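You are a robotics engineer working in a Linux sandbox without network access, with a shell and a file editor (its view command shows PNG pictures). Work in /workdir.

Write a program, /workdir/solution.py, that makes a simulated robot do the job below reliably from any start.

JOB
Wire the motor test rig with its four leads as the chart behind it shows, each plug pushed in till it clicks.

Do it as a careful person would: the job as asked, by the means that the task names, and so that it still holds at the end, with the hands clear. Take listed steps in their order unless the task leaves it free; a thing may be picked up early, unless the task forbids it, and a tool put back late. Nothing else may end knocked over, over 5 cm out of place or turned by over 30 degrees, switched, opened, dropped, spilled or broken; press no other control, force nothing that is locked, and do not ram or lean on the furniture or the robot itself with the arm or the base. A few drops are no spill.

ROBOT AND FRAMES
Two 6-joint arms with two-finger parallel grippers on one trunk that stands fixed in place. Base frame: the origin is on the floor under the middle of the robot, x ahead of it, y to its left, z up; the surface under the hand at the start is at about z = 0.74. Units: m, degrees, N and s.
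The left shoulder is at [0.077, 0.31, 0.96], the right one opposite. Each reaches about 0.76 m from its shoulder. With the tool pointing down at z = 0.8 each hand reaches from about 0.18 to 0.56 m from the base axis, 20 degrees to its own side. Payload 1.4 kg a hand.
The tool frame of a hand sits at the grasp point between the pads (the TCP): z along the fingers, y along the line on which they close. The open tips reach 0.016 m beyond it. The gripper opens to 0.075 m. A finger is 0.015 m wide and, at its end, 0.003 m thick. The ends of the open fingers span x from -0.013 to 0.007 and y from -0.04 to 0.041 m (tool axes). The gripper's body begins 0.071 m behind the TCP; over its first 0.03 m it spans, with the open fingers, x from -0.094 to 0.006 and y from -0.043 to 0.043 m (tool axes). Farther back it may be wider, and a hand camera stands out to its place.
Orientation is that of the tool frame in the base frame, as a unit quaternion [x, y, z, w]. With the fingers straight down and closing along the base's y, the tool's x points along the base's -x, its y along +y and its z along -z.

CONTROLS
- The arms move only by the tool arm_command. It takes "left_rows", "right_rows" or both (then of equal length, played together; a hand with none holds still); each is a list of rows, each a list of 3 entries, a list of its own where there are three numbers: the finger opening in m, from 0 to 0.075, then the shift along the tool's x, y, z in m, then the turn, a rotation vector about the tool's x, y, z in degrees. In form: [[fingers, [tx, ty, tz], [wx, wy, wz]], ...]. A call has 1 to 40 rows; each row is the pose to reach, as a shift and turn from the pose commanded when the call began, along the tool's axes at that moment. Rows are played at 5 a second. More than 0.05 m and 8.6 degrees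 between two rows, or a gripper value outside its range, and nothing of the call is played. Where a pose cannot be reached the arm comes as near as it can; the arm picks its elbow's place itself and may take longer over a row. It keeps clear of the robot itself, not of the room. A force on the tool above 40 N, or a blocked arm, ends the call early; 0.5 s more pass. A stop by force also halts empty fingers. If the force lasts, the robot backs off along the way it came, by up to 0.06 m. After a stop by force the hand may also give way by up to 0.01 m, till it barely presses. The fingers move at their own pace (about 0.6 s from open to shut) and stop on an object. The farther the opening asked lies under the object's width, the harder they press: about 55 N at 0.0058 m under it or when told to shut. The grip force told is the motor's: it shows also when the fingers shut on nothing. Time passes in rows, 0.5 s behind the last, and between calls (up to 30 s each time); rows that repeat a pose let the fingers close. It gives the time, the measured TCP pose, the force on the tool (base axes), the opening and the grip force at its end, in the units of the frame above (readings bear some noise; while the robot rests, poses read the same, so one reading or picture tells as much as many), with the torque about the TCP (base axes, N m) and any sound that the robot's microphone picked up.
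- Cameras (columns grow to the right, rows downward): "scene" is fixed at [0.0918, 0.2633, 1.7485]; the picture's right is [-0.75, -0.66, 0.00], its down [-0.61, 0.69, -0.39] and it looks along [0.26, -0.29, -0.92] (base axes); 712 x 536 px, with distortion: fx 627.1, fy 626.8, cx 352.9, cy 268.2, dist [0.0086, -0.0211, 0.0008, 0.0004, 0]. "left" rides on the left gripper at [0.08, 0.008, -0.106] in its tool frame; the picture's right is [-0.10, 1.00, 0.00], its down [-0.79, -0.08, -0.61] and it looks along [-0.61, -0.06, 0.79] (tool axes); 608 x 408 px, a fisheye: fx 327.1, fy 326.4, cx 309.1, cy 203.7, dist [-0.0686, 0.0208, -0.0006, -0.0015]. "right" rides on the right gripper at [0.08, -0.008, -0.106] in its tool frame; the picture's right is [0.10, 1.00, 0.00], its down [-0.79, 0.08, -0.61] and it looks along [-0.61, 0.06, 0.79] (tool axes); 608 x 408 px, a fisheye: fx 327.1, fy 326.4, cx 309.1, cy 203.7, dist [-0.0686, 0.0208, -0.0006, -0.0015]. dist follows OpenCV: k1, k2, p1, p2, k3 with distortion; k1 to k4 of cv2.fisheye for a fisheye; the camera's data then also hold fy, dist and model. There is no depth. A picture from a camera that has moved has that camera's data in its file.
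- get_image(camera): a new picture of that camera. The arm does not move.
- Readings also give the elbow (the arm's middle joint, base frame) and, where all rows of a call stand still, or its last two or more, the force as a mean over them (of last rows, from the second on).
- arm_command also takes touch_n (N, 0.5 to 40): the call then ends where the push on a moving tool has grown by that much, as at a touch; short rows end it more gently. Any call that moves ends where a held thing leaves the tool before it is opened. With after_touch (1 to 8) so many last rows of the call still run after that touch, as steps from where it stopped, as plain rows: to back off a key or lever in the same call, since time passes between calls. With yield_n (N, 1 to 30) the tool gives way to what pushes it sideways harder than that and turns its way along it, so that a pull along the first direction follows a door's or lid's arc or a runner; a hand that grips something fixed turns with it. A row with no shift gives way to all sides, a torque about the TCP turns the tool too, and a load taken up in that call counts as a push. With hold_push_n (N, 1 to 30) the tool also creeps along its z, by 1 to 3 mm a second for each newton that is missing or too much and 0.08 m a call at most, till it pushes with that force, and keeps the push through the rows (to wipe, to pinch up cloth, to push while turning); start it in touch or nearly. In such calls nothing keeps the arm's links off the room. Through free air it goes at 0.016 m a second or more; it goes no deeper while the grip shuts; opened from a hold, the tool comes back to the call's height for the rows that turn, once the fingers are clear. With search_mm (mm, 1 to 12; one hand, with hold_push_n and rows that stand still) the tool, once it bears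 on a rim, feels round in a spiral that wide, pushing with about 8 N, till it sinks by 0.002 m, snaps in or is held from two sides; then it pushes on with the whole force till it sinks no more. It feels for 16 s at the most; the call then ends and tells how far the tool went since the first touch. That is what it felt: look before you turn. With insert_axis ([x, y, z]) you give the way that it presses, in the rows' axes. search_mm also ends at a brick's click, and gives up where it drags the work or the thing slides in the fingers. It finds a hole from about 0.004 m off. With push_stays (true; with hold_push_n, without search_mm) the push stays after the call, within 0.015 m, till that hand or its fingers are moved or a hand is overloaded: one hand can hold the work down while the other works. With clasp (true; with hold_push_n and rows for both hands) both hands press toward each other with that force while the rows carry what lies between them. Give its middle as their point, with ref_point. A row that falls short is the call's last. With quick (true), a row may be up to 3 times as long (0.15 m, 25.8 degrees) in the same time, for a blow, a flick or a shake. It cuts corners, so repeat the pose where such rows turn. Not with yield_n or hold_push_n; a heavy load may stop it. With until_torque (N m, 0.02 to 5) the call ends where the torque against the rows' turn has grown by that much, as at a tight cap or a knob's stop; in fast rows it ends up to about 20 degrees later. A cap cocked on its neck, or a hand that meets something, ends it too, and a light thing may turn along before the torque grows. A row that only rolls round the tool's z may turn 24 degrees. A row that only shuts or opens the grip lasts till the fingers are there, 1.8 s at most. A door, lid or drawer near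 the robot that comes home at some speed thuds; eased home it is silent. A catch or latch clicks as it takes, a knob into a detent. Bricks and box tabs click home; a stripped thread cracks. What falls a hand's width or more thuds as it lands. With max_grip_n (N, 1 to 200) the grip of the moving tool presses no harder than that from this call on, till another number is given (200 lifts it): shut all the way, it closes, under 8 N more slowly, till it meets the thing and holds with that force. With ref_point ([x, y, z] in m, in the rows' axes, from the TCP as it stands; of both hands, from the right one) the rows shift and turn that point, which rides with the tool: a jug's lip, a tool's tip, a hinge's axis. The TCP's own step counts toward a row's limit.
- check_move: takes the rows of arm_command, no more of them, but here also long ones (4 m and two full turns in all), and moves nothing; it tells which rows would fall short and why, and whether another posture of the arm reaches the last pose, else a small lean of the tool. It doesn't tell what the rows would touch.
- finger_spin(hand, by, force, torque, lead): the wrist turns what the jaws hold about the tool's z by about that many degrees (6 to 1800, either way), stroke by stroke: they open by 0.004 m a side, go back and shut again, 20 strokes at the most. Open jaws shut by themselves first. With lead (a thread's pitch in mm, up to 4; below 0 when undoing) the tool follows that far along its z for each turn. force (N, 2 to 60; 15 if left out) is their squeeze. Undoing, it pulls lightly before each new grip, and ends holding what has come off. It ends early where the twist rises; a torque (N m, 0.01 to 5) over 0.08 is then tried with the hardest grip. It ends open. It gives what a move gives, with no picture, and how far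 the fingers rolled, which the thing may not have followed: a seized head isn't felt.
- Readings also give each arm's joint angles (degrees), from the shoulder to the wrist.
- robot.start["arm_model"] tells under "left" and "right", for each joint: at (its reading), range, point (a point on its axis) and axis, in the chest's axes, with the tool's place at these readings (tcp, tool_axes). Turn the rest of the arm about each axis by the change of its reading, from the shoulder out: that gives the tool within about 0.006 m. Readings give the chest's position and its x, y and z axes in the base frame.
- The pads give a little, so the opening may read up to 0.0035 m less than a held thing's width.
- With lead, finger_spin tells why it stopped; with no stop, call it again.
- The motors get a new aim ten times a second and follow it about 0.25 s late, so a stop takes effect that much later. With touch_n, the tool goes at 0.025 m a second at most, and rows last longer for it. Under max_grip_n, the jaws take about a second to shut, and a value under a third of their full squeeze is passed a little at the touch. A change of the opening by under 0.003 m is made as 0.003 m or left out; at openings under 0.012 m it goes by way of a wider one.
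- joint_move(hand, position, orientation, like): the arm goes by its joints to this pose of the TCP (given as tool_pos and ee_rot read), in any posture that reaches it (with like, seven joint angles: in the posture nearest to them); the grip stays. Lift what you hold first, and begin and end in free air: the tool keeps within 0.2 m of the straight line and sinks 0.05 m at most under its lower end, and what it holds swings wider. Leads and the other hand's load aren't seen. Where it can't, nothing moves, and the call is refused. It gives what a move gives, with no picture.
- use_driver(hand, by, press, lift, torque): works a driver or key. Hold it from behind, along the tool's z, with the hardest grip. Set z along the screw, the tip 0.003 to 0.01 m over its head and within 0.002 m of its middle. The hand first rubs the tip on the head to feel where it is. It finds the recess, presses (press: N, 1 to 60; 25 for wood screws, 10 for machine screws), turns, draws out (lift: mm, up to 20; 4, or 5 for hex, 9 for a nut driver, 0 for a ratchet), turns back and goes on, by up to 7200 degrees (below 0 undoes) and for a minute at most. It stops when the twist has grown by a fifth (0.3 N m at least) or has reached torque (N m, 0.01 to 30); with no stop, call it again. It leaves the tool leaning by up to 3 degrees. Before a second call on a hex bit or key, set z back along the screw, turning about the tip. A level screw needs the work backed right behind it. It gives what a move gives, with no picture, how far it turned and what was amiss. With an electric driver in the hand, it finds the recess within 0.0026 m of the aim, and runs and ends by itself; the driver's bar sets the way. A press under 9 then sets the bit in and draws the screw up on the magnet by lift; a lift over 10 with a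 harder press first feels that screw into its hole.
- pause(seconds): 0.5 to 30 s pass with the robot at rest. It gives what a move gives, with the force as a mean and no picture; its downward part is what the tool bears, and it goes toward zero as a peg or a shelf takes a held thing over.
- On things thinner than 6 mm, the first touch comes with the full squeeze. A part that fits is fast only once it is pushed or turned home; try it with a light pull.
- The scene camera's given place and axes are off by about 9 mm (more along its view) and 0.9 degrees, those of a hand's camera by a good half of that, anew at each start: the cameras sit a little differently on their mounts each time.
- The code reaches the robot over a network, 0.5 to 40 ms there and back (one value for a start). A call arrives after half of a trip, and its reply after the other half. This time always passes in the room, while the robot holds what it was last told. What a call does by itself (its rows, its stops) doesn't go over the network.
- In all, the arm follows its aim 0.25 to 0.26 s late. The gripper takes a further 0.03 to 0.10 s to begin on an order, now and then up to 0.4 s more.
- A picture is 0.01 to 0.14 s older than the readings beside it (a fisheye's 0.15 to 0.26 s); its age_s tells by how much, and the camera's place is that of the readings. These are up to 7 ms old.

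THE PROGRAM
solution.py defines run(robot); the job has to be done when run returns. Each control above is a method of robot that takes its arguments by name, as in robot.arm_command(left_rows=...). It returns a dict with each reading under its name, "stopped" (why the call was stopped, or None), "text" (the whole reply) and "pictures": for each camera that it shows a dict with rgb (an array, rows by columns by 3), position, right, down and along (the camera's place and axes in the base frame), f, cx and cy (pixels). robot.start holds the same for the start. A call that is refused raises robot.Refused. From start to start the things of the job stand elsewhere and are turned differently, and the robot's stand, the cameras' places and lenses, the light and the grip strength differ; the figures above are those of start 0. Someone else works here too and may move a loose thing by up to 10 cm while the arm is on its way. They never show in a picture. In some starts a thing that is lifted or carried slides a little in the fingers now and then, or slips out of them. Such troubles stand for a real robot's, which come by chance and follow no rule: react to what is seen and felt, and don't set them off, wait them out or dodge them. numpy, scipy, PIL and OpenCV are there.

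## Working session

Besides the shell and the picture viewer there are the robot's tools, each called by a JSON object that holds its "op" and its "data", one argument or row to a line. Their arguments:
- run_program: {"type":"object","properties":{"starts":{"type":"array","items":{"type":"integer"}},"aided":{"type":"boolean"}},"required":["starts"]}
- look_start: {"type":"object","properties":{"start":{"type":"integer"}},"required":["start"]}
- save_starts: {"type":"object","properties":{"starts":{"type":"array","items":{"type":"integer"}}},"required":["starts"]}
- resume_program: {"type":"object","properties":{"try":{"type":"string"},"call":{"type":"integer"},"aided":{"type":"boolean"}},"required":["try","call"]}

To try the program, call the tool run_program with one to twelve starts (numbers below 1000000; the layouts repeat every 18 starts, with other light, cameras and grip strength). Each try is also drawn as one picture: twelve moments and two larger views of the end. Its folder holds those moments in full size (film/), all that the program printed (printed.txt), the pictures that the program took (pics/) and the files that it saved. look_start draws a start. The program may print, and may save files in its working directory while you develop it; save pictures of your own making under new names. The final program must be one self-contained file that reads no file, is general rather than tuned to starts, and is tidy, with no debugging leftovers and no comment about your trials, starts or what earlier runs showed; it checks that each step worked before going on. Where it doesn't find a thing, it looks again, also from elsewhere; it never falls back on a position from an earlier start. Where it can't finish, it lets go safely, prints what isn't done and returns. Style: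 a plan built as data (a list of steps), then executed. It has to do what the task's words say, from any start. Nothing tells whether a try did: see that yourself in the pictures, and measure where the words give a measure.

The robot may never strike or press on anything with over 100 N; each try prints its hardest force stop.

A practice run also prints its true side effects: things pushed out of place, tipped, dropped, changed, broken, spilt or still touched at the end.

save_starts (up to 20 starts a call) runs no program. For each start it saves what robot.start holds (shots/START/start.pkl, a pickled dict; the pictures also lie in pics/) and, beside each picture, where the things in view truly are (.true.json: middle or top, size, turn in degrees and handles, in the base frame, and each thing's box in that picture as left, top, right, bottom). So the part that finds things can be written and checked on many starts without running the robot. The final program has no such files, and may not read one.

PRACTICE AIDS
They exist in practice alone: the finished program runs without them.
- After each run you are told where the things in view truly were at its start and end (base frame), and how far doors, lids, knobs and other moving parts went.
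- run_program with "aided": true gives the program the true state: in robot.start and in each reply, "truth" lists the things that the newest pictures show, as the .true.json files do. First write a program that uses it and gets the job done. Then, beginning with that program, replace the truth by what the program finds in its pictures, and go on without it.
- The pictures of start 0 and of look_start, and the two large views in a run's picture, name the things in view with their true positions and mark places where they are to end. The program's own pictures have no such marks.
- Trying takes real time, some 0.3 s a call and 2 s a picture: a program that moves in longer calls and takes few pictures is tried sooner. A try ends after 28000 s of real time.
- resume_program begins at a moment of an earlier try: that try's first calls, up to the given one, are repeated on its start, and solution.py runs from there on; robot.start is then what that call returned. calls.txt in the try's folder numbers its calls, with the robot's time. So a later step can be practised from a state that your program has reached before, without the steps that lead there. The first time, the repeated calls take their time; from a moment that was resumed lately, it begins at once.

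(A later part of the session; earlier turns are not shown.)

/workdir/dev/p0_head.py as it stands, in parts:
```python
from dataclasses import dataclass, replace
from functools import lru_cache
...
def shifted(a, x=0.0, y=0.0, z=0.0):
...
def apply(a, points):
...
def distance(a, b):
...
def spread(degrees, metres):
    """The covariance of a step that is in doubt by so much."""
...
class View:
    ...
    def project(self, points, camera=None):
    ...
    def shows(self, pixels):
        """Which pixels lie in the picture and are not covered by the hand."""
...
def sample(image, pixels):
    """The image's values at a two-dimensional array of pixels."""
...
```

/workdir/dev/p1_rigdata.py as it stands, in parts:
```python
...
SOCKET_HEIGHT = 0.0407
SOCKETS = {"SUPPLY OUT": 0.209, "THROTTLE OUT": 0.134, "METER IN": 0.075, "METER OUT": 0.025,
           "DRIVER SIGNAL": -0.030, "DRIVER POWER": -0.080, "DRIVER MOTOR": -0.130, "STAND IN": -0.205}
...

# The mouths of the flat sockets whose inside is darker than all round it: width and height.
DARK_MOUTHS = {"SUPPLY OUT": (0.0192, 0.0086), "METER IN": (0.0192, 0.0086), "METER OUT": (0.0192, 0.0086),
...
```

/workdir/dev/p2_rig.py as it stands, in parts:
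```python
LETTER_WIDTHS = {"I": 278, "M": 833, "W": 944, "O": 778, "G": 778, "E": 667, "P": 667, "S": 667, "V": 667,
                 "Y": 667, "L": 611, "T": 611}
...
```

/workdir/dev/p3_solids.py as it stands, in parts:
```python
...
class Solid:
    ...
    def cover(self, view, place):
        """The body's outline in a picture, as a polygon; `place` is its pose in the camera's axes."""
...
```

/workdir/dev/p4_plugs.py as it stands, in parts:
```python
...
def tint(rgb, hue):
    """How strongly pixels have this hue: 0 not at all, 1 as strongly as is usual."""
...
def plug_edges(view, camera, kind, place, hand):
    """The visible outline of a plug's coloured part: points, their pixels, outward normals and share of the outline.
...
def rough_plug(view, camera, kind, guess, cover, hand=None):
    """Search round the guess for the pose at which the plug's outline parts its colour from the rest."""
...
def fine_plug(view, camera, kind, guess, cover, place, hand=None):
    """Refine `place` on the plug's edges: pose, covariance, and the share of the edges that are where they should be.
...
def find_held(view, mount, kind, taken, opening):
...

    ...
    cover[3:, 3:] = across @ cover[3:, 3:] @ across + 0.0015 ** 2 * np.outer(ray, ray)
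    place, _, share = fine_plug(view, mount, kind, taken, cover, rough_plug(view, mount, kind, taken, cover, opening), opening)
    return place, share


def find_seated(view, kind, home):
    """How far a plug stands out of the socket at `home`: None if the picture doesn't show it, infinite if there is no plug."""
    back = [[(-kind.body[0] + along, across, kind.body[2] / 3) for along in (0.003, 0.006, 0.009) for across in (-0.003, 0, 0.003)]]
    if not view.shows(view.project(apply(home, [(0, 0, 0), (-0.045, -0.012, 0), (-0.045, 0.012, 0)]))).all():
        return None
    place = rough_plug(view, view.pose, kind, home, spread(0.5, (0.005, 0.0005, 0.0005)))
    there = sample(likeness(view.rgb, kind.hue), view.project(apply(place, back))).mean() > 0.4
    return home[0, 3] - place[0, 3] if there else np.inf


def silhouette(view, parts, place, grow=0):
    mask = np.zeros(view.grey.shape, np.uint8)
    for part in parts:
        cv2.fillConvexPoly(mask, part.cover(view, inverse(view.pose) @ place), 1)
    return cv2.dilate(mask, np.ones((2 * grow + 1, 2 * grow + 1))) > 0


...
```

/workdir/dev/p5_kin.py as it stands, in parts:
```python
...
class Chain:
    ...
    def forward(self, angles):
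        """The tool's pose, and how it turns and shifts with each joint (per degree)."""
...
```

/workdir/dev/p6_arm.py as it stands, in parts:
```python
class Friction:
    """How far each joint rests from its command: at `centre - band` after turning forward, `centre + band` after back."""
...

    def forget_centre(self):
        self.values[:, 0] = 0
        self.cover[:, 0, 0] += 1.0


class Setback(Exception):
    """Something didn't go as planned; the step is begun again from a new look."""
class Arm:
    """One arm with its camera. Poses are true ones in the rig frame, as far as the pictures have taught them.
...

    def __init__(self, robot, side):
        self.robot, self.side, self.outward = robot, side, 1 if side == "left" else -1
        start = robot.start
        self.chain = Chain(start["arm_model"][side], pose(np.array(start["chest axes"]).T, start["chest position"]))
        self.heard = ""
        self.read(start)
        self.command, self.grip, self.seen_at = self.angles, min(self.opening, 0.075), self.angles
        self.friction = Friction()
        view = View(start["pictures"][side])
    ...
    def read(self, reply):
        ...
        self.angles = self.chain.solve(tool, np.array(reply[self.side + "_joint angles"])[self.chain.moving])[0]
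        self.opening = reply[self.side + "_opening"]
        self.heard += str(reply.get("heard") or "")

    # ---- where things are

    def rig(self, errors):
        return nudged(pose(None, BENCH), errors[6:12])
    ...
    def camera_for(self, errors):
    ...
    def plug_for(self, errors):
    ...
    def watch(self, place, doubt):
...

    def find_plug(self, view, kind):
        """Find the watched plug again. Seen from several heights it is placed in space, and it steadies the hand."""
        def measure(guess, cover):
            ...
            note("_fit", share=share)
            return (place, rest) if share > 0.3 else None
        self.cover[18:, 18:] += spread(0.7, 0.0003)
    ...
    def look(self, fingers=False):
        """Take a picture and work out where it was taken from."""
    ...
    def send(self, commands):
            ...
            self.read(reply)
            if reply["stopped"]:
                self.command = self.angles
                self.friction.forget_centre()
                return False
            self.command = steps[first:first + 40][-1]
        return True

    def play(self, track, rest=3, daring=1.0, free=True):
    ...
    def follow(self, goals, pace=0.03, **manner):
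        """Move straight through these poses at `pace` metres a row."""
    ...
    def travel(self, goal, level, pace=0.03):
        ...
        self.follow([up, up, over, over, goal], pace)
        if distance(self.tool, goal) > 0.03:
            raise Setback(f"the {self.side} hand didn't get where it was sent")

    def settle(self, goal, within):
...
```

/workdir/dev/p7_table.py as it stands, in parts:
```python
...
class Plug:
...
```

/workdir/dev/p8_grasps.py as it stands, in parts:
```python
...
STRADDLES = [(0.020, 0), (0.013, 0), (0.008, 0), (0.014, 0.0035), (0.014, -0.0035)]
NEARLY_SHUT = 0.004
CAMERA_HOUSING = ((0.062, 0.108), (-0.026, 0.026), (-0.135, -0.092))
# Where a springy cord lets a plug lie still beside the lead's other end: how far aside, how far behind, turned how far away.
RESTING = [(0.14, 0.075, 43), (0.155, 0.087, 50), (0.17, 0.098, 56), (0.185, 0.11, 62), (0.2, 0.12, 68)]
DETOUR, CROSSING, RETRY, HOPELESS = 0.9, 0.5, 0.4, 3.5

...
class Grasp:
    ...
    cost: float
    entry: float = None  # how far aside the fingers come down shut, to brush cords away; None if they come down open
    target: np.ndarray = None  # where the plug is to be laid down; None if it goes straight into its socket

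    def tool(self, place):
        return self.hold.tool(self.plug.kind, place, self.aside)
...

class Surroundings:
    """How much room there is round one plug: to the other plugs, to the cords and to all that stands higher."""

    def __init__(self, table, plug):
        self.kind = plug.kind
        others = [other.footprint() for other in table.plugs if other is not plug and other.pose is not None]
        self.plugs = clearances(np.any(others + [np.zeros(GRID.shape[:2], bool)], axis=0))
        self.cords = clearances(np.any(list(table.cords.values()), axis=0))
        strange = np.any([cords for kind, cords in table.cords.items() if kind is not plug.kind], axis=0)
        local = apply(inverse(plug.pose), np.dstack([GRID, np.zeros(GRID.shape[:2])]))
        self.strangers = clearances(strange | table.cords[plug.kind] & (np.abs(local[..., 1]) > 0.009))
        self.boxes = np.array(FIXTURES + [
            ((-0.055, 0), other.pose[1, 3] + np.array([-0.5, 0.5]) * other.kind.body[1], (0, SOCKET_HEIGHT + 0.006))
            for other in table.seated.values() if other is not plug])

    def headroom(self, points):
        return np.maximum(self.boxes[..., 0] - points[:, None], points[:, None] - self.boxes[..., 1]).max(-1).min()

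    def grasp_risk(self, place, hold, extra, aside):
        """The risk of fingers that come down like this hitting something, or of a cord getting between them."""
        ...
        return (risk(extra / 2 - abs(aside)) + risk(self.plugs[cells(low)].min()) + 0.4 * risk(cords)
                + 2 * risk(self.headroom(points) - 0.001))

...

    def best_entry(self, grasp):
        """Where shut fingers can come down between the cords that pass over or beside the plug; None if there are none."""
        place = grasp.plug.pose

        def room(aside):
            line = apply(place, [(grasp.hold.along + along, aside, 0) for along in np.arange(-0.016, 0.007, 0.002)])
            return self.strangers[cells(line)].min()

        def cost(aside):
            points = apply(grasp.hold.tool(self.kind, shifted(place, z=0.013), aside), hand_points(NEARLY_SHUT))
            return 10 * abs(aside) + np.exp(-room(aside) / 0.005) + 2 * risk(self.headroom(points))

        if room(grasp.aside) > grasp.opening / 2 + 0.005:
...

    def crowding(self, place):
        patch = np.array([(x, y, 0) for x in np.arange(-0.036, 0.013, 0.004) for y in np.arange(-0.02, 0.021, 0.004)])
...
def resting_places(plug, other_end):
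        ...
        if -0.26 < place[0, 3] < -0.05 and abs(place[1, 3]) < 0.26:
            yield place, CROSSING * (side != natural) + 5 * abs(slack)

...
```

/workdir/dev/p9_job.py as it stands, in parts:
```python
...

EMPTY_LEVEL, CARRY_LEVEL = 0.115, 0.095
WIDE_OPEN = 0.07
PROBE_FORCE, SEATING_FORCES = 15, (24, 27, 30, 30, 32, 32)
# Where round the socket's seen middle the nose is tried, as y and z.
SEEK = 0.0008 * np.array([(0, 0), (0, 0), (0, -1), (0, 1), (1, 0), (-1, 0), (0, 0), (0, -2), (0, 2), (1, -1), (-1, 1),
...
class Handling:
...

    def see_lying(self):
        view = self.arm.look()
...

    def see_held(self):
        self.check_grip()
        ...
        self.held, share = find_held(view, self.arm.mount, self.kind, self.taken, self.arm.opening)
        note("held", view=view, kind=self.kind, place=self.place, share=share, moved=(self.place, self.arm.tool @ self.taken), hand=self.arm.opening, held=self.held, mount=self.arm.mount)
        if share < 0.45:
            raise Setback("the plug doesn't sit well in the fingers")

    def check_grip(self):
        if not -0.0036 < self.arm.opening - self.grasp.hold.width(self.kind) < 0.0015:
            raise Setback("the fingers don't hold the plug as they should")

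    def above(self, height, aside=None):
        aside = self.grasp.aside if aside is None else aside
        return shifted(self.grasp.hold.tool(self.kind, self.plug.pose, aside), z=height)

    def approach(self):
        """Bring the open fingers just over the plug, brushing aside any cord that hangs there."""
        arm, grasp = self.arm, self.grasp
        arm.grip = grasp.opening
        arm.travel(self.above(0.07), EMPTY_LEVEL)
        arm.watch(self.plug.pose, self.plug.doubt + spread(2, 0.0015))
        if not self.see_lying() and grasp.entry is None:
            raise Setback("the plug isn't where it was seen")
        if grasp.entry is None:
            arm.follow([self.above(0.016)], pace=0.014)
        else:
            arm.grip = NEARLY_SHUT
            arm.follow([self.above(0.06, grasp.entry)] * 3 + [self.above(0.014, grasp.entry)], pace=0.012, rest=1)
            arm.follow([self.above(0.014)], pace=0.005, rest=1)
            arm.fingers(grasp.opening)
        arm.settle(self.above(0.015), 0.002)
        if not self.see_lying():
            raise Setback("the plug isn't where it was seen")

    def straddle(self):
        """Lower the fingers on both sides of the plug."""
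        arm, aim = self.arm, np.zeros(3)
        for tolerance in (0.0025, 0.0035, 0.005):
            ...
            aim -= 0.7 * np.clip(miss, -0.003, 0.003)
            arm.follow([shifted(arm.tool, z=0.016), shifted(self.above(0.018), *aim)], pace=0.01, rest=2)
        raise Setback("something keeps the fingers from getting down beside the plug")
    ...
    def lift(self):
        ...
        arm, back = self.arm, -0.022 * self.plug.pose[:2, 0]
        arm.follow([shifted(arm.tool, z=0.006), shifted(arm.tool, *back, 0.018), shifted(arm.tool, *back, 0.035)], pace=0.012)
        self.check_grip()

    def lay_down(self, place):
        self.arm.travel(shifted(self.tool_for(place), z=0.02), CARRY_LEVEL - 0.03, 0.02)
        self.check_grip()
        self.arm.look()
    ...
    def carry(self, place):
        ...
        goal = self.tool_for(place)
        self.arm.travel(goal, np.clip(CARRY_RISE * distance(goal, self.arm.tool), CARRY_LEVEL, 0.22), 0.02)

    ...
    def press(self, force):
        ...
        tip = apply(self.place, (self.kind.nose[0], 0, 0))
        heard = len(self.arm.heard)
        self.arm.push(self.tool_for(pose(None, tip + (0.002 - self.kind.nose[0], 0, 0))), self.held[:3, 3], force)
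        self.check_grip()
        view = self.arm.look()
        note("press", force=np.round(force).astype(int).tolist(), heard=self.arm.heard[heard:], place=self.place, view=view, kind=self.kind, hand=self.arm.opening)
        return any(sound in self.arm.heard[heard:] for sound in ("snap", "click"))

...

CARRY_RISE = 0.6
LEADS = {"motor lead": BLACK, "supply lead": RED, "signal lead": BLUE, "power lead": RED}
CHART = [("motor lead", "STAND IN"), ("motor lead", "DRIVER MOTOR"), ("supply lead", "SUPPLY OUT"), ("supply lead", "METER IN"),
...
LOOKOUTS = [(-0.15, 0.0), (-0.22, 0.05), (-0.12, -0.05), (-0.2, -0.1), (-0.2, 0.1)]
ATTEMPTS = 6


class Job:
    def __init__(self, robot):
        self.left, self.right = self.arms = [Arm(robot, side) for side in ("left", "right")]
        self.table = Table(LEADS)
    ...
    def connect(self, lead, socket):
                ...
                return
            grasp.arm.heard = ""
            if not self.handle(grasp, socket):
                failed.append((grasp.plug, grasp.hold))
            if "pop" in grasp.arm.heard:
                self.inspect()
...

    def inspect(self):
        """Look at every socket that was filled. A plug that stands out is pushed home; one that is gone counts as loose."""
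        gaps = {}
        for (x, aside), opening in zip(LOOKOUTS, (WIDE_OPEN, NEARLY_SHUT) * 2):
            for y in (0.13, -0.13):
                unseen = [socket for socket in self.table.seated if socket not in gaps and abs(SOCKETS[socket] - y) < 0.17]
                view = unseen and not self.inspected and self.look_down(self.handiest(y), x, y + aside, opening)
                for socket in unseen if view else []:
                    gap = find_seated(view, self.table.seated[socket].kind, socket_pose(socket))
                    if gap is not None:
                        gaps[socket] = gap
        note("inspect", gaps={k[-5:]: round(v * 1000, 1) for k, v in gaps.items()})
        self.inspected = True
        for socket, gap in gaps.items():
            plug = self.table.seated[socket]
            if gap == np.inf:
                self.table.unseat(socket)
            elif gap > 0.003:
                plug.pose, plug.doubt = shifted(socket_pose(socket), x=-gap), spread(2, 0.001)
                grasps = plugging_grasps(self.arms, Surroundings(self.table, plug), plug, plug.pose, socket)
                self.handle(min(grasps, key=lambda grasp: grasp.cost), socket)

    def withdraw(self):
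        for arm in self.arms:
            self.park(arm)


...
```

View /workdir/view/a.png

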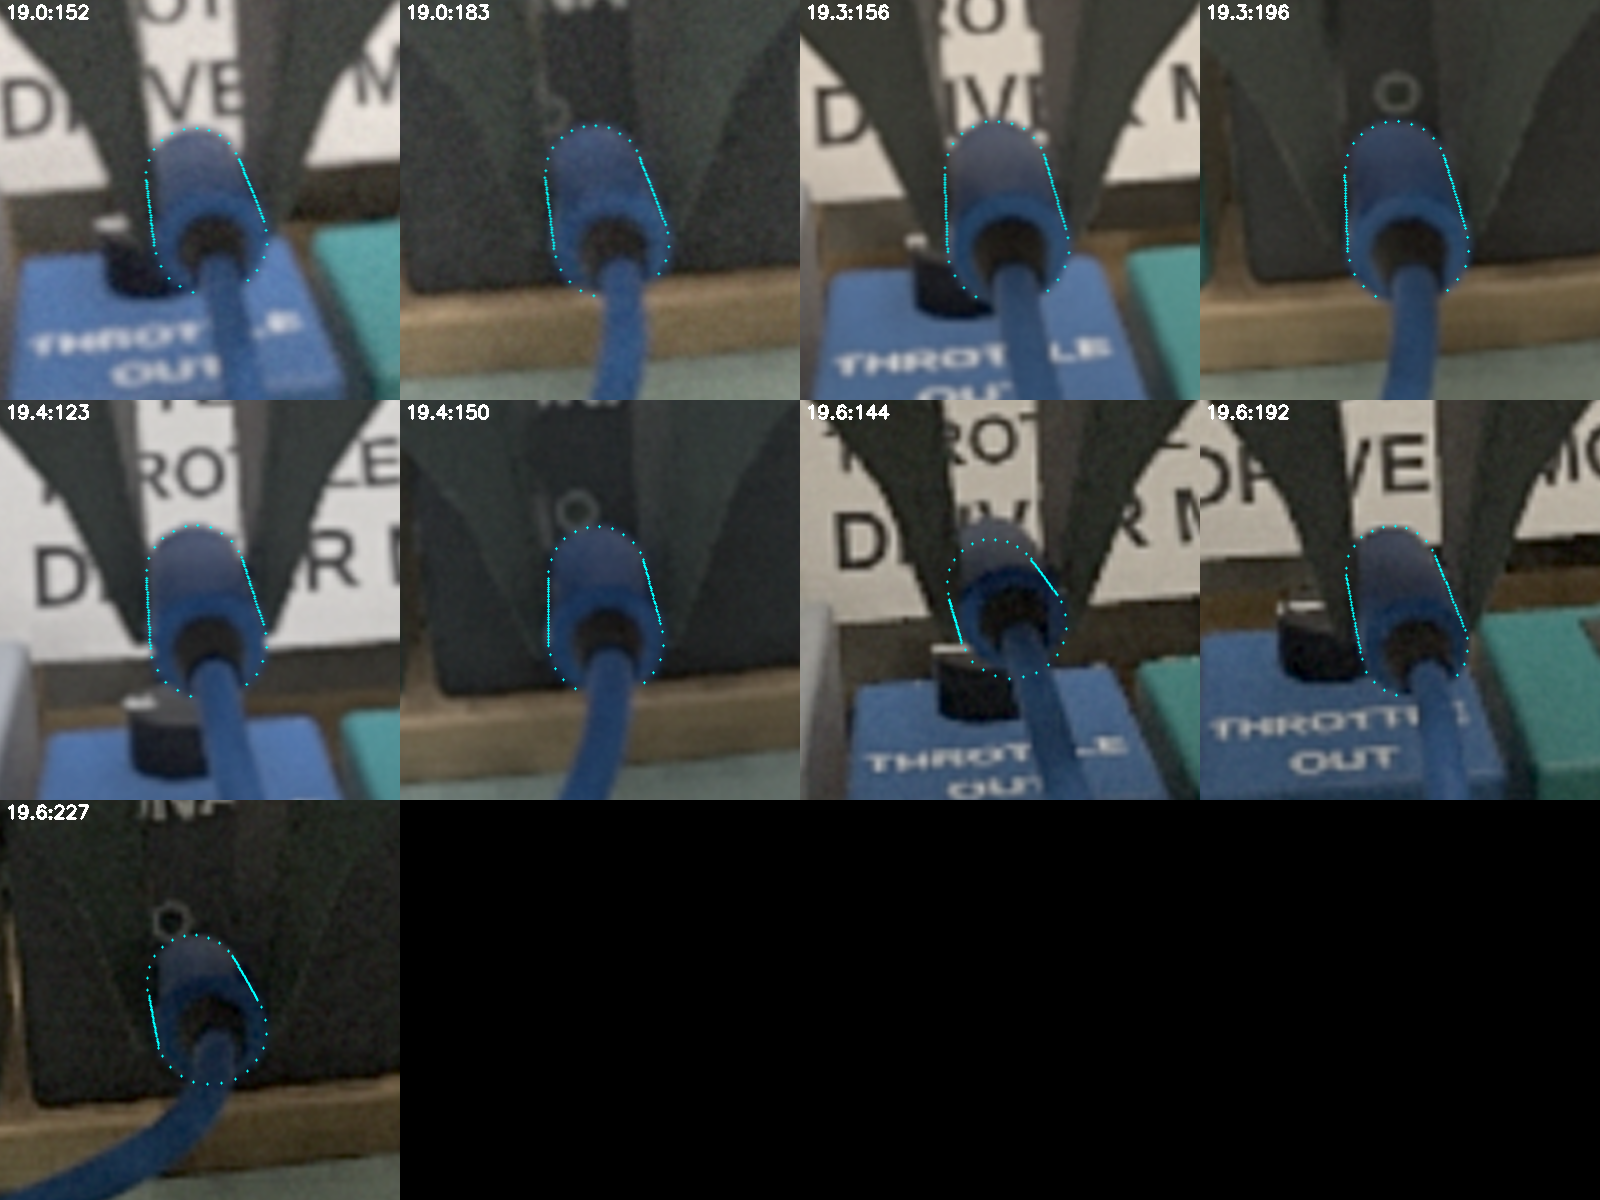

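```bash
cd /workdir/dev; mkdir -p old/v019; cp p[0-9]*.py old/v019/; cat > ed.py <<'E'
def sub(f,a,b,count=1):
    s=open(f).read(); assert s.count(a)>=1,(f,a); assert count!=1 or s.count(a)==1,(f,a,s.count(a)); open(f,'w').write(s.replace(a,b))
def between(f,a,b,new):
    s=open(f).read(); i=s.index(a); j=s.index(b,i+1) if b else len(s); open(f,'w').write(s[:i]+new+s[j:])
E
python - <<'E'
from ed import *
sub('p0_head.py','from dataclasses','import re\nfrom dataclasses')
between('p1_rigdata.py','# The mouths of the flat','LETTER_WIDTHS','')
# plugs
sub('p4_plugs.py','''    place, _, share = fine_plug(view, mount, kind, taken, cover, rough_plug(view, mount, kind, taken, cover, opening), opening)
    return place, share
''','''    starts = (taken, rough_plug(view, mount, kind, taken, cover, opening))
    place, _, share = max((fine_plug(view, mount, kind, taken, cover, start, opening) for start in starts), key=lambda hit: hit[2])
    return place, share


def hidden_share(view, kind, place):
    """How much of the top of a held flat plug is hidden by something of another colour."""
    top = [[(along * -kind.body[0], across * kind.body[1], kind.body[2] / 2) for along in np.linspace(0.3, 0.95, 6)]
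           for across in np.linspace(-0.42, 0.42, 15)]
    return float(np.mean(sample(tint(view.rgb, kind.hue), view.project(apply(place, top))) < 0.3))
''')
between('p4_plugs.py','def find_seated','def silhouette','''def find_seated(view, kind, home):
    """How far a plug stands out of the socket at `home`: None if the picture doesn't show it, infinite if there is no plug."""
    if not view.shows(view.project(apply(home, list(product((0, -0.02, -0.045), (-0.012, 0.012), (0,)))))).all():
        return None
    points, _, normals, lengths = plug_edges(view, view.pose, kind, home, None)
    rear, gaps = points[:, 0] < -0.012, np.arange(-0.004, 0.016, 0.001)
    colour = np.minimum(tint(view.rgb, kind.hue) * view.rgb.max(axis=-1) / np.median(view.grey), 1)
    pixels = view.project(apply(home, points[rear] - gaps[:, None, None] * (1, 0, 0)))
    contrast = sample(colour, pixels - 1.5 * normals[rear]) - sample(colour, pixels + 1.5 * normals[rear])
    scores = np.average(contrast, axis=1, weights=lengths[rear])
    return gaps[scores.argmax()] if scores.max() > 0.3 else np.inf


''')
# arm
f='p6_arm.py'
sub(f,'''    def forget_centre(self):
        self.values[:, 0] = 0
        self.cover[:, 0, 0] += 1.0
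''','''    def reset_centre(self, doubt):
        self.values[:, 0] = 0
        self.cover = np.array([np.diag([doubt, 0.25]) ** 2] * 6)
''')
sub(f,'''    def __init__(self, robot, side):
        self.robot, self.side, self.outward = robot, side, 1 if side == "left" else -1''','''    def __init__(self, robot, side, heard):
        self.robot, self.side, self.heard, self.outward = robot, side, heard, 1 if side == "left" else -1''')
sub(f,'''        self.heard = ""
''','')
sub(f,'self.friction = Friction()','self.friction, self.adrift = Friction(), True')
sub(f,'''        self.opening = reply[self.side + "_opening"]
        self.heard += str(reply.get("heard") or "")
''','''        self.opening = reply[self.side + "_opening"]
        self.listen(reply)

    def listen(self, reply):
        self.heard.update(re.findall("[a-z]+", str(reply.get("heard") or "")))
''')
sub(f,'''        self.heard += str(reply.get("heard") or "")
''','''        self.listen(reply)
''')
sub(f,'def find_plug(self, view, kind):','def find_plug(self, view, kind, least):')
sub(f,'if share > 0.3 else None','if share > least else None')
sub(f,'''            if reply["stopped"]:
                self.command = self.angles
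                self.friction.forget_centre()
                return False
            self.command = steps[first:first + 40][-1]
        return True
''','''            if reply["stopped"] or "out of reach" in reply["text"]:
                self.command, self.adrift = self.angles, True
                self.friction.reset_centre(1.0)
                return False
            self.command = steps[first:first + 40][-1]
        return True

    def anchor(self):
        """Rows build on the last command, which is known only roughly after a stop; a move by joints sets it afresh."""
        tool = self.chain.forward(self.command)[0]
        like = np.zeros(7)
        like[self.chain.moving] = self.command
        try:
            self.read(self.robot.joint_move(hand=self.side, position=tool[:3, 3].tolist(), like=like.tolist(),
                                            orientation=Rotation.from_matrix(tool[:3, :3]).as_quat().tolist()))
        except self.robot.Refused:
            return
        self.adrift = False
        self.friction.reset_centre(0.15)
''')
sub(f,'''        if distance(self.tool, goal) > 0.03:
''','''        if self.adrift and self.opening > self.grip - 0.002 and self.grip > 0 and goal[2, 3] > 0.2:
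            self.anchor()
        self.settle(goal, 0.02)
        if distance(self.tool, goal) > 0.03:
''')
sub(f,"if self.adrift and self.opening > self.grip - 0.002 and self.grip > 0 and goal[2, 3] > 0.2:","if self.adrift and goal[2, 3] > 0.2:")
# grasps
f='p8_grasps.py'
sub(f,'DETOUR, CROSSING, RETRY, HOPELESS = 0.9, 0.5, 0.4, 3.5','BRUSH, DETOUR, CROSSING, RETRY, HOPELESS = 0.15, 0.9, 1.0, 0.4, 3.5')
sub(f,'''    entry: float = None  # how far aside the fingers come down shut, to brush cords away; None if they come down open
    target: np.ndarray = None  # where the plug is to be laid down; None if it goes straight into its socket
''','''    target: np.ndarray = None  # where the plug is to be laid down; None if it goes straight into its socket
    entry: float = None  # how far to the left the fingers come down shut, to brush a cord aside; None if there is no need
''')
between(f,'class Surroundings:','    def headroom','''class Surroundings:
    """How much room there is round one plug: to other plugs, to cords that lie or hang, and to all that stands higher."""

    def __init__(self, table, plug):
        self.kind, nothing = plug.kind, [np.zeros(GRID.shape[:2], bool)]
        others = [other.footprint() for other in table.plugs if other is not plug and other.pose is not None]
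        self.plugs = clearances(np.any(others + nothing, axis=0))
        self.cords = clearances(np.any([table.cords[other.kind] for other in table.plugs] + nothing, axis=0))
        self.strands = np.array([SOCKETS[socket] for socket, other in table.seated.items() if other is not plug])
        self.boxes = np.array(FIXTURES + [((-length, 0), (y - half, y + half), (0, SOCKET_HEIGHT + 0.006))
                                          for y in self.strands for length, half in ((0.03, 0.011), (0.042, 0.004))])

''')
sub(f,'''    def grasp_risk(self''','''    def strand_room(self, points):
        """How near the lower ones of these points come to the cords that hang straight out from the filled sockets."""
        low = points[(points[:, 2] < SOCKET_HEIGHT + 0.004) & (points[:, 0] > -HANGING_REACH)]
        return np.abs(low[:, 1, None] - self.strands).min(initial=0.1)

    def needs_brush(self, tool, opening):
        return min(self.strand_room(apply(tool, hand_points(round(gap, 4)))) for gap in (opening, opening / 2, 0.0)) < 0.008

    def grasp_risk(self''')
sub(f,'''                + 2 * risk(self.headroom(points) - 0.001))''','''                + 2 * risk(self.headroom(points) - 0.001) + BRUSH * risk(self.strand_room(points)))''')
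between(f,'    def best_entry','    def crowding','''    def best_entry(self, grasp):
        """Where shut fingers can come down between the hanging cords; None if no such cord is in the open fingers' way."""
        tool = grasp.tool(grasp.plug.pose)

        def cost(aside):
            points = apply(shifted(tool, y=aside, z=0.013), hand_points(NEARLY_SHUT))
            outside = not self.strands.min() < tool[1, 3] + aside < self.strands.max()
            return 4 * abs(aside) + np.exp(-self.strand_room(points) / 0.012) + 0.35 * outside + 2 * risk(self.headroom(points))

        return min(np.arange(-0.06, 0.061, 0.004), key=cost) if self.needs_brush(tool, grasp.opening) else None

''')
sub(f,'NEARLY_SHUT = 0.004\n','NEARLY_SHUT = 0.004\nHANGING_REACH = 0.2\n')
sub(f,"yield place, CROSSING * (side != natural)","yield place, CROSSING * (side != natural)")
# job
f='p9_job.py'
between(f,'    def see_lying','    def see_held','''    def see_lying(self, least=0.3):
        """Look at the plug on the table again; tells whether it is there. It may have been nudged since."""
        arm, view, before = self.arm, self.arm.look(), self.plug.pose
        found = arm.find_plug(view, self.kind, max(least, 0.6))
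        if not found:
            arm.watch(self.plug.pose, arm.cover[18:, 18:] + spread((2, 2, 5), (0.002, 0.004, 0.001)))
            found = arm.find_plug(view, self.kind, least)
        self.plug.pose = arm.plug_for(arm.errors)
        note("lying", view=view, camera=self.arm.camera_for(self.arm.errors), kind=self.kind, place=self.plug.pose, moved=(self.plug.pose, before), tool=(self.arm.tool, self.grasp.tool(self.plug.pose)))
        return found

''')
sub(f,'''        if share < 0.45:
            raise Setback("the plug doesn't sit well in the fingers")
''','''        if not self.kind.round and hidden_share(view, self.kind, self.place) > 0.15:
            raise Setback("a cord is caught between the fingers")
        if share < 0.45:
            raise Setback("the plug doesn't sit well in the fingers")
''')
sub(f,'share=share, moved=(self.place','share=share, hidden=hidden_share(view, self.kind, self.place), moved=(self.place')
between(f,'    def check_grip','    def straddle','''    def check_grip(self):
        width = self.grasp.hold.width(self.kind)
        if not width - (0.0036 if self.grasp.hold.on_body else 0.006) < self.arm.opening < width + 0.0015:
            raise Setback("the fingers don't hold the plug as they should")

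    def above(self, height, aside=0.0):
        return shifted(self.grasp.tool(self.plug.pose), y=aside, z=height)

    def approach(self):
        """Bring the open fingers just over the plug, brushing aside any cord that hangs there."""
        arm, grasp = self.arm, self.grasp
        arm.grip = grasp.opening
        arm.travel(self.above(0.07), EMPTY_LEVEL)
        arm.watch(self.plug.pose, self.plug.doubt + spread(2, 0.0015))
        if grasp.entry is None:
            if not self.see_lying():
                raise Setback("the plug isn't where it was seen")
            arm.follow([self.above(0.016)], pace=0.014)
        else:
            self.see_lying(least=0.8)
            arm.grip = NEARLY_SHUT
            arm.follow([self.above(0.06, grasp.entry)] * 3 + [self.above(0.013, grasp.entry)], pace=0.012, rest=2)
            arm.settle(self.above(0.013, grasp.entry), 0.005)
            arm.follow([self.above(0.013)], pace=0.006, rest=1, free=False)
            arm.fingers(grasp.opening)
        arm.settle(self.above(0.015 if grasp.entry is None else 0.012), 0.002)
        if not self.see_lying():
            raise Setback("the plug isn't where it was seen")

''')
sub(f,'''            arm.follow([shifted(arm.tool, z=0.016), shifted(self.above(0.018), *aim)], pace=0.01, rest=2)''',
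'''            arm.follow([shifted(arm.tool, z=max(0, 0.013 - miss[2])), shifted(self.above(0.014), *aim)], pace=0.01, rest=2)''')
sub(f,'''pace=0.012)
        self.check_grip()

    def lay_down''','''pace=0.012)
        self.check_grip()
        if self.grasp.entry is not None and self.grasp.target is None:
            self.see_held()

    def lay_down''')
sub(f,'np.clip(CARRY_RISE * distance(goal, self.arm.tool), CARRY_LEVEL, 0.22)','np.clip(distance(goal, self.arm.tool) - 0.13, CARRY_LEVEL, 0.22)')
sub(f,'CARRY_RISE = 0.6\n','')
sub(f,'EMPTY_LEVEL, CARRY_LEVEL = 0.115, 0.095','EMPTY_LEVEL, CARRY_LEVEL = 0.115, 0.09')
sub(f,'''        heard = len(self.arm.heard)
''','''        self.arm.heard -= CLICKS
''')
sub(f,'heard=self.arm.heard[heard:],','heard="snap" * bool(self.arm.heard & CLICKS),')
sub(f,'return any(sound in self.arm.heard[heard:] for sound in ("snap", "click"))','return bool(self.arm.heard & CLICKS)')
sub(f,'WIDE_OPEN = 0.07\n','WIDE_OPEN = 0.07\nCLICKS = {"snap", "click"}\n')
sub(f,'''        self.left, self.right = self.arms = [Arm(robot, side) for side in ("left", "right")]''','''        self.heard = set()
        self.left, self.right = self.arms = [Arm(robot, side, self.heard) for side in ("left", "right")]''')
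sub(f,'''            grasp.arm.heard = ""
''','')
sub(f,'if "pop" in grasp.arm.heard:','if "pop" in self.heard:')
between(f,'    def inspect','    def withdraw','''    def inspect(self):
        """Look at every socket that was filled. A plug that stands out is pushed home; one that is gone counts as loose."""
        if self.inspected:
            return
        self.heard.clear()
        gaps = {}
        for ((x, aside), opening), y in product(zip(LOOKOUTS, (WIDE_OPEN, NEARLY_SHUT, WIDE_OPEN)), (-0.13, 0.13)):
            doubtful = [socket for socket in self.table.seated if gaps.get(socket, np.inf) > STANDS_OUT]
            if any(abs(SOCKETS[socket] - y) < 0.17 for socket in doubtful):
                view = self.look_down(self.handiest(y), x, y + aside, opening)
                for socket in doubtful if view else []:
                    gap = find_seated(view, self.table.seated[socket].kind, socket_pose(socket))
                    if gap is not None:
                        gaps[socket] = min(gap, gaps.get(socket, np.inf))
        note("inspect", gaps=" ".join(f"{k[-5:]}:{v * 1000:.0f}" for k, v in gaps.items() if v > 0.002) + f" of {len(gaps)}")
        self.inspected = True
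        for socket, gap in gaps.items():
            plug = self.table.seated[socket]
            if gap == np.inf:
                self.table.unseat(socket)
            elif gap > STANDS_OUT:
                plug.pose, plug.doubt = shifted(socket_pose(socket), x=-gap), spread(2, 0.001)
                grasps = plugging_grasps(self.arms, Surroundings(self.table, plug), plug, plug.pose, socket)
                self.handle(min(grasps, key=lambda grasp: grasp.cost), socket)

''')
sub(f,'ATTEMPTS = 6\n','ATTEMPTS = 6\nSTANDS_OUT = 0.0035\n')
E
grep -n "target=place" p8_grasps.py; cat > t17.py <<'E'
from xlib import *
for r in ('19.0','19.3','19.4','19.6'):
    run=rundir(r); L=[]
    for e in run_log(run)['log']:
        if e['tag']=='held' and e['kind']!='blue':
            v=load_view(run,e['pic']); v.pose=e['camera']; L.append(f"{e['n']}:{hidden_share(v,KIND[e['kind']],e['place']):.2f}/{e['share']:.2f}")
    print(r,*L)
E
python t17.py
```

```text
155:                    yield Grasp(plug, arm, hold, aside, opening, DETOUR + cost + strain + 0.5 * onward, target=place)Traceback (most recent call last):
  File "<stdin>", line 3, in <module>
  File "/workdir/dev/ed.py", line 4, in between
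    s=open(f).read(); i=s.index(a); j=s.index(b,i+1) if b else len(s); open(f,'w').write(s[:i]+new+s[j:])
                                      ~~~~~~~^^^^^^^
ValueError: substring not found
Traceback (most recent call last):
  File "/workdir/dev/t17.py", line 6, in <module>
    v=load_view(run,e['pic']); v.pose=e['camera']; L.append(f"{e['n']}:{hidden_share(v,KIND[e['kind']],e['place']):.2f}/{e['share']:.2f}")
                                                                        ^^^^^^^^^^^^
NameError: name 'hidden_share' is not defined
```

```bash
cd /tmp/bash_jobs.*/; ls -t | head -3; ls $(ls -t | sed -n 2p); grep -l "hidden_share" -r . 2>/dev/null | head
```

```text
99c147c2656c
99c147c2656c
```

```bash
cd /workdir/dev; cat > ed.py <<'E'
def sub(f,a,b,count=1):
    s=open(f).read()
    if s.count(a)<1 or count==1 and s.count(a)!=1: print('FAILED',f,s.count(a),a[:80]); return
    open(f,'w').write(s.replace(a,b))
def between(f,a,b,new):
    s=open(f).read()
    try: i=s.index(a); j=s.index(b,i+1) if b else len(s)
    except ValueError: print('FAILED',f,a[:60],b); return
    open(f,'w').write(s[:i]+new+s[j:])
E
cat > e.py <<'E'
from ed import *
between('p1_rigdata.py','\n# The mouths of the flat',None,'')
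# plugs
sub('p4_plugs.py','''    place, _, share = fine_plug(view, mount, kind, taken, cover, rough_plug(view, mount, kind, taken, cover, opening), opening)
    return place, share
''','''    starts = (taken, rough_plug(view, mount, kind, taken, cover, opening))
    place, _, share = max((fine_plug(view, mount, kind, taken, cover, start, opening) for start in starts), key=lambda hit: hit[2])
    return place, share


def hidden_share(view, kind, place):
    """How much of the top of a held flat plug is hidden by something of another colour."""
    top = [[(along * -kind.body[0], across * kind.body[1], kind.body[2] / 2) for along in np.linspace(0.3, 0.95, 6)]
           for across in np.linspace(-0.42, 0.42, 15)]
    return float(np.mean(sample(tint(view.rgb, kind.hue), view.project(apply(place, top))) < 0.3))
''')
between('p4_plugs.py','def find_seated','def silhouette','''def find_seated(view, kind, home):
    """How far a plug stands out of the socket at `home`: None if the picture doesn't show it, infinite if there is no plug."""
    if not view.shows(view.project(apply(home, list(product((0, -0.02, -0.045), (-0.012, 0.012), (0,)))))).all():
        return None
    points, _, normals, lengths = plug_edges(view, view.pose, kind, home, None)
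    rear, gaps = points[:, 0] < -0.012, np.arange(-0.004, 0.016, 0.001)
    colour = np.minimum(tint(view.rgb, kind.hue) * view.rgb.max(axis=-1) / np.median(view.grey), 1)
    pixels = view.project(apply(home, points[rear] - gaps[:, None, None] * (1, 0, 0)))
    contrast = sample(colour, pixels - 1.5 * normals[rear]) - sample(colour, pixels + 1.5 * normals[rear])
    scores = np.average(contrast, axis=1, weights=lengths[rear])
    return gaps[scores.argmax()] if scores.max() > 0.3 else np.inf


''')
# arm
f='p6_arm.py'
sub(f,'''    def forget_centre(self):
        self.values[:, 0] = 0
        self.cover[:, 0, 0] += 1.0
''','''    def reset_centre(self, doubt):
        self.values[:, 0] = 0
        self.cover = np.array([np.diag([doubt, 0.25]) ** 2] * 6)
''')
sub(f,'''    def __init__(self, robot, side):
        self.robot, self.side, self.outward = robot, side, 1 if side == "left" else -1''','''    def __init__(self, robot, side, heard):
        self.robot, self.side, self.heard, self.outward = robot, side, heard, 1 if side == "left" else -1''')
sub(f,'''        self.heard = ""
''','')
sub(f,'self.friction = Friction()','self.friction, self.adrift = Friction(), True')
sub(f,'''        self.opening = reply[self.side + "_opening"]
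        self.heard += str(reply.get("heard") or "")
''','''        self.opening = reply[self.side + "_opening"]
        self.listen(reply)

    def listen(self, reply):
        self.heard.update(re.findall("[a-z]+", str(reply.get("heard") or "")))
''')
sub(f,'''        self.heard += str(reply.get("heard") or "")
''','''        self.listen(reply)
''')
sub(f,'def find_plug(self, view, kind):','def find_plug(self, view, kind, least):')
sub(f,'if share > 0.3 else None','if share > least else None')
sub(f,'''            if reply["stopped"]:
                self.command = self.angles
                self.friction.forget_centre()
                return False
            self.command = steps[first:first + 40][-1]
        return True
''','''            if reply["stopped"] or "out of reach" in reply["text"]:
                self.command, self.adrift = self.angles, True
                self.friction.reset_centre(1.0)
                return False
            self.command = steps[first:first + 40][-1]
        return True

    def anchor(self):
        """Rows build on the last command, which is known only roughly after a stop; a move by joints sets it afresh."""
        tool = self.chain.forward(self.command)[0]
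        like = np.zeros(7)
        like[self.chain.moving] = self.command
        try:
            self.read(self.robot.joint_move(hand=self.side, position=tool[:3, 3].tolist(), like=like.tolist(),
                                            orientation=Rotation.from_matrix(tool[:3, :3]).as_quat().tolist()))
        except self.robot.Refused:
            return
        self.adrift = False
        self.friction.reset_centre(0.15)
''')
sub(f,'''        if distance(self.tool, goal) > 0.03:
''','''        if self.adrift and goal[2, 3] > 0.2:
            self.anchor()
        self.settle(goal, 0.02)
        if distance(self.tool, goal) > 0.03:
''')
# grasps
f='p8_grasps.py'
sub(f,'DETOUR, CROSSING, RETRY, HOPELESS = 0.9, 0.5, 0.4, 3.5','BRUSH, DETOUR, CROSSING, RETRY, HOPELESS = 0.15, 0.9, 1.0, 0.4, 3.5')
sub(f,'''    entry: float = None  # how far aside the fingers come down shut, to brush cords away; None if they come down open
    target: np.ndarray = None  # where the plug is to be laid down; None if it goes straight into its socket
''','''    target: np.ndarray = None  # where the plug is to be laid down; None if it goes straight into its socket
    entry: float = None  # how far to the left the fingers come down shut, to brush a cord aside; None if there is no need
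''')
between(f,'class Surroundings:','    def headroom','''class Surroundings:
    """How much room there is round one plug: to other plugs, to cords that lie or hang, and to all that stands higher."""

    def __init__(self, table, plug):
        self.kind, nothing = plug.kind, [np.zeros(GRID.shape[:2], bool)]
        others = [other.footprint() for other in table.plugs if other is not plug and other.pose is not None]
        self.plugs = clearances(np.any(others + nothing, axis=0))
        self.cords = clearances(np.any([table.cords[other.kind] for other in table.plugs] + nothing, axis=0))
        self.strands = np.array([SOCKETS[socket] for socket, other in table.seated.items() if other is not plug])
        self.boxes = np.array(FIXTURES + [((-length, 0), (y - half, y + half), (0, SOCKET_HEIGHT + 0.006))
                                          for y in self.strands for length, half in ((0.03, 0.011), (0.042, 0.004))])

''')
sub(f,'''    def grasp_risk(self''','''    def strand_room(self, points):
        """How near the lower ones of these points come to the cords that hang straight out from the filled sockets."""
        low = points[(points[:, 2] < SOCKET_HEIGHT + 0.004) & (points[:, 0] > -HANGING_REACH)]
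        return np.abs(low[:, 1, None] - self.strands).min(initial=0.1)

    def needs_brush(self, tool, opening):
        return min(self.strand_room(apply(tool, hand_points(round(gap, 4)))) for gap in (opening, opening / 2, 0.0)) < 0.008

    def grasp_risk(self''')
sub(f,'''                + 2 * risk(self.headroom(points) - 0.001))''','''                + 2 * risk(self.headroom(points) - 0.001) + BRUSH * risk(self.strand_room(points)))''')
between(f,'    def best_entry','    def crowding','''    def best_entry(self, grasp):
        """Where shut fingers can come down between the hanging cords; None if no such cord is in the open fingers' way."""
        tool = grasp.tool(grasp.plug.pose)

        def cost(aside):
            points = apply(shifted(tool, y=aside, z=0.013), hand_points(NEARLY_SHUT))
            outside = not self.strands.min() < tool[1, 3] + aside < self.strands.max()
            return 4 * abs(aside) + np.exp(-self.strand_room(points) / 0.012) + 0.35 * outside + 2 * risk(self.headroom(points))

        return min(np.arange(-0.06, 0.061, 0.004), key=cost) if self.needs_brush(tool, grasp.opening) else None

''')
sub(f,'NEARLY_SHUT = 0.004\n','NEARLY_SHUT = 0.004\nHANGING_REACH = 0.2\n')
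# job
f='p9_job.py'
between(f,'    def see_lying','    def see_held','''    def see_lying(self, least=0.3):
        """Look at the plug on the table again; tells whether it is there. It may have been nudged since."""
        arm, view = self.arm, self.arm.look()
        found = arm.find_plug(view, self.kind, max(least, 0.6))
        if not found:
            arm.watch(self.plug.pose, arm.cover[18:, 18:] + spread((2, 2, 5), (0.002, 0.004, 0.001)))
            found = arm.find_plug(view, self.kind, least)
        note("lying", view=view, camera=arm.camera_for(arm.errors), kind=self.kind, place=arm.plug_for(arm.errors), moved=(arm.plug_for(arm.errors), self.plug.pose), tool=(arm.tool, self.grasp.tool(arm.plug_for(arm.errors))))
        self.plug.pose = arm.plug_for(arm.errors)
        return found

''')
sub(f,'''        if share < 0.45:
            raise Setback("the plug doesn't sit well in the fingers")
''','''        if not self.kind.round and hidden_share(view, self.kind, self.place) > 0.15:
            raise Setback("a cord is caught between the fingers")
        if share < 0.45:
            raise Setback("the plug doesn't sit well in the fingers")
''')
sub(f,'share=share, moved=(self.place','share=share, hidden=hidden_share(view, self.kind, self.place), moved=(self.place')
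between(f,'    def check_grip','    def straddle','''    def check_grip(self):
        width = self.grasp.hold.width(self.kind)
        if not width - (0.0036 if self.grasp.hold.on_body else 0.006) < self.arm.opening < width + 0.0015:
            raise Setback("the fingers don't hold the plug as they should")

    def above(self, height, aside=0.0):
        return shifted(self.grasp.tool(self.plug.pose), y=aside, z=height)

    def approach(self):
        """Bring the open fingers just over the plug, brushing aside any cord that hangs there."""
        arm, grasp = self.arm, self.grasp
        arm.grip = grasp.opening
        arm.travel(self.above(0.07), EMPTY_LEVEL)
        arm.watch(self.plug.pose, self.plug.doubt + spread(2, 0.0015))
        if grasp.entry is None:
            if not self.see_lying():
                raise Setback("the plug isn't where it was seen")
            arm.follow([self.above(0.016)], pace=0.014)
        else:
            self.see_lying(least=0.8)
            arm.grip = NEARLY_SHUT
            arm.follow([self.above(0.06, grasp.entry)] * 3 + [self.above(0.013, grasp.entry)], pace=0.012, rest=2)
            arm.settle(self.above(0.013, grasp.entry), 0.005)
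            arm.follow([self.above(0.013)], pace=0.006, rest=1, free=False)
            arm.fingers(grasp.opening)
        arm.settle(self.above(0.015 if grasp.entry is None else 0.012), 0.002)
        if not self.see_lying():
            raise Setback("the plug isn't where it was seen")

''')
sub(f,'''            arm.follow([shifted(arm.tool, z=0.016), shifted(self.above(0.018), *aim)], pace=0.01, rest=2)''',
'''            arm.follow([shifted(arm.tool, z=max(0, 0.013 - miss[2])), shifted(self.above(0.014), *aim)], pace=0.01, rest=2)''')
sub(f,'''pace=0.012)
        self.check_grip()

    def lay_down''','''pace=0.012)
        self.check_grip()
        if self.grasp.entry is not None and self.grasp.target is None:
            self.see_held()

    def lay_down''')
sub(f,'np.clip(CARRY_RISE * distance(goal, self.arm.tool), CARRY_LEVEL, 0.22)','np.clip(distance(goal, self.arm.tool) - 0.13, CARRY_LEVEL, 0.22)')
sub(f,'CARRY_RISE = 0.6\n','')
sub(f,'EMPTY_LEVEL, CARRY_LEVEL = 0.115, 0.095','EMPTY_LEVEL, CARRY_LEVEL = 0.115, 0.09')
sub(f,'''        heard = len(self.arm.heard)
''','''        self.arm.heard -= CLICKS
''')
sub(f,'heard=self.arm.heard[heard:],','heard="snap" * bool(self.arm.heard & CLICKS),')
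sub(f,'return any(sound in self.arm.heard[heard:] for sound in ("snap", "click"))','return bool(self.arm.heard & CLICKS)')
sub(f,'WIDE_OPEN = 0.07\n','WIDE_OPEN = 0.07\nCLICKS = {"snap", "click"}\n')
sub(f,'''        self.left, self.right = self.arms = [Arm(robot, side) for side in ("left", "right")]''','''        self.heard = set()
        self.left, self.right = self.arms = [Arm(robot, side, self.heard) for side in ("left", "right")]''')
sub(f,'''            grasp.arm.heard = ""
''','')
sub(f,'if "pop" in grasp.arm.heard:','if "pop" in self.heard:')
between(f,'    def inspect','    def withdraw','''    def inspect(self):
        """Look at every socket that was filled. A plug that stands out is pushed home; one that is gone counts as loose."""
        if self.inspected:
            return
        self.heard.clear()
        gaps = {}
        for ((x, aside), opening), y in product(zip(LOOKOUTS, (WIDE_OPEN, NEARLY_SHUT, WIDE_OPEN)), (-0.13, 0.13)):
            doubtful = [socket for socket in self.table.seated if gaps.get(socket, np.inf) > STANDS_OUT]
            if any(abs(SOCKETS[socket] - y) < 0.17 for socket in doubtful):
                view = self.look_down(self.handiest(y), x, y + aside, opening)
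                for socket in doubtful if view else []:
                    gap = find_seated(view, self.table.seated[socket].kind, socket_pose(socket))
                    if gap is not None:
                        gaps[socket] = min(gap, gaps.get(socket, np.inf))
        note("inspect", gaps=" ".join(f"{k[-5:]}:{v * 1000:.0f}" for k, v in gaps.items() if v > 0.002) + f" of {len(gaps)}")
        self.inspected = True
        for socket, gap in gaps.items():
            plug = self.table.seated[socket]
            if gap == np.inf:
                self.table.unseat(socket)
            elif gap > STANDS_OUT:
                plug.pose, plug.doubt = shifted(socket_pose(socket), x=-gap), spread(2, 0.001)
                grasps = plugging_grasps(self.arms, Surroundings(self.table, plug), plug, plug.pose, socket)
                self.handle(min(grasps, key=lambda grasp: grasp.cost), socket)

''')
sub(f,'ATTEMPTS = 6\n','ATTEMPTS = 6\nSTANDS_OUT = 0.0035\n')
E
python e.py; head -3 p0_head.py; python t17.py
```

```text
import re
from dataclasses import dataclass, replace
from functools import lru_cache
19.0 23:0.00/0.91 53:0.00/0.97 102:0.00/0.94 125:0.00/0.97 225:0.00/0.97 254:0.00/0.83
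19.3 42:0.00/0.97 77:0.00/0.97 101:0.00/0.92 126:0.00/0.98 252:0.27/0.63 264:0.27/0.64 511:0.00/0.70 600:0.32/0.79 628:0.30/0.74 640:0.29/0.43
19.4 20:0.00/0.92 49:0.00/0.98 75:0.00/0.92 100:0.00/0.97 182:0.00/0.93 213:0.00/0.95
19.6 21:0.00/0.84 53:0.00/0.93 77:0.00/0.89 110:0.00/0.94 252:0.00/0.92 851:0.00/0.83
```

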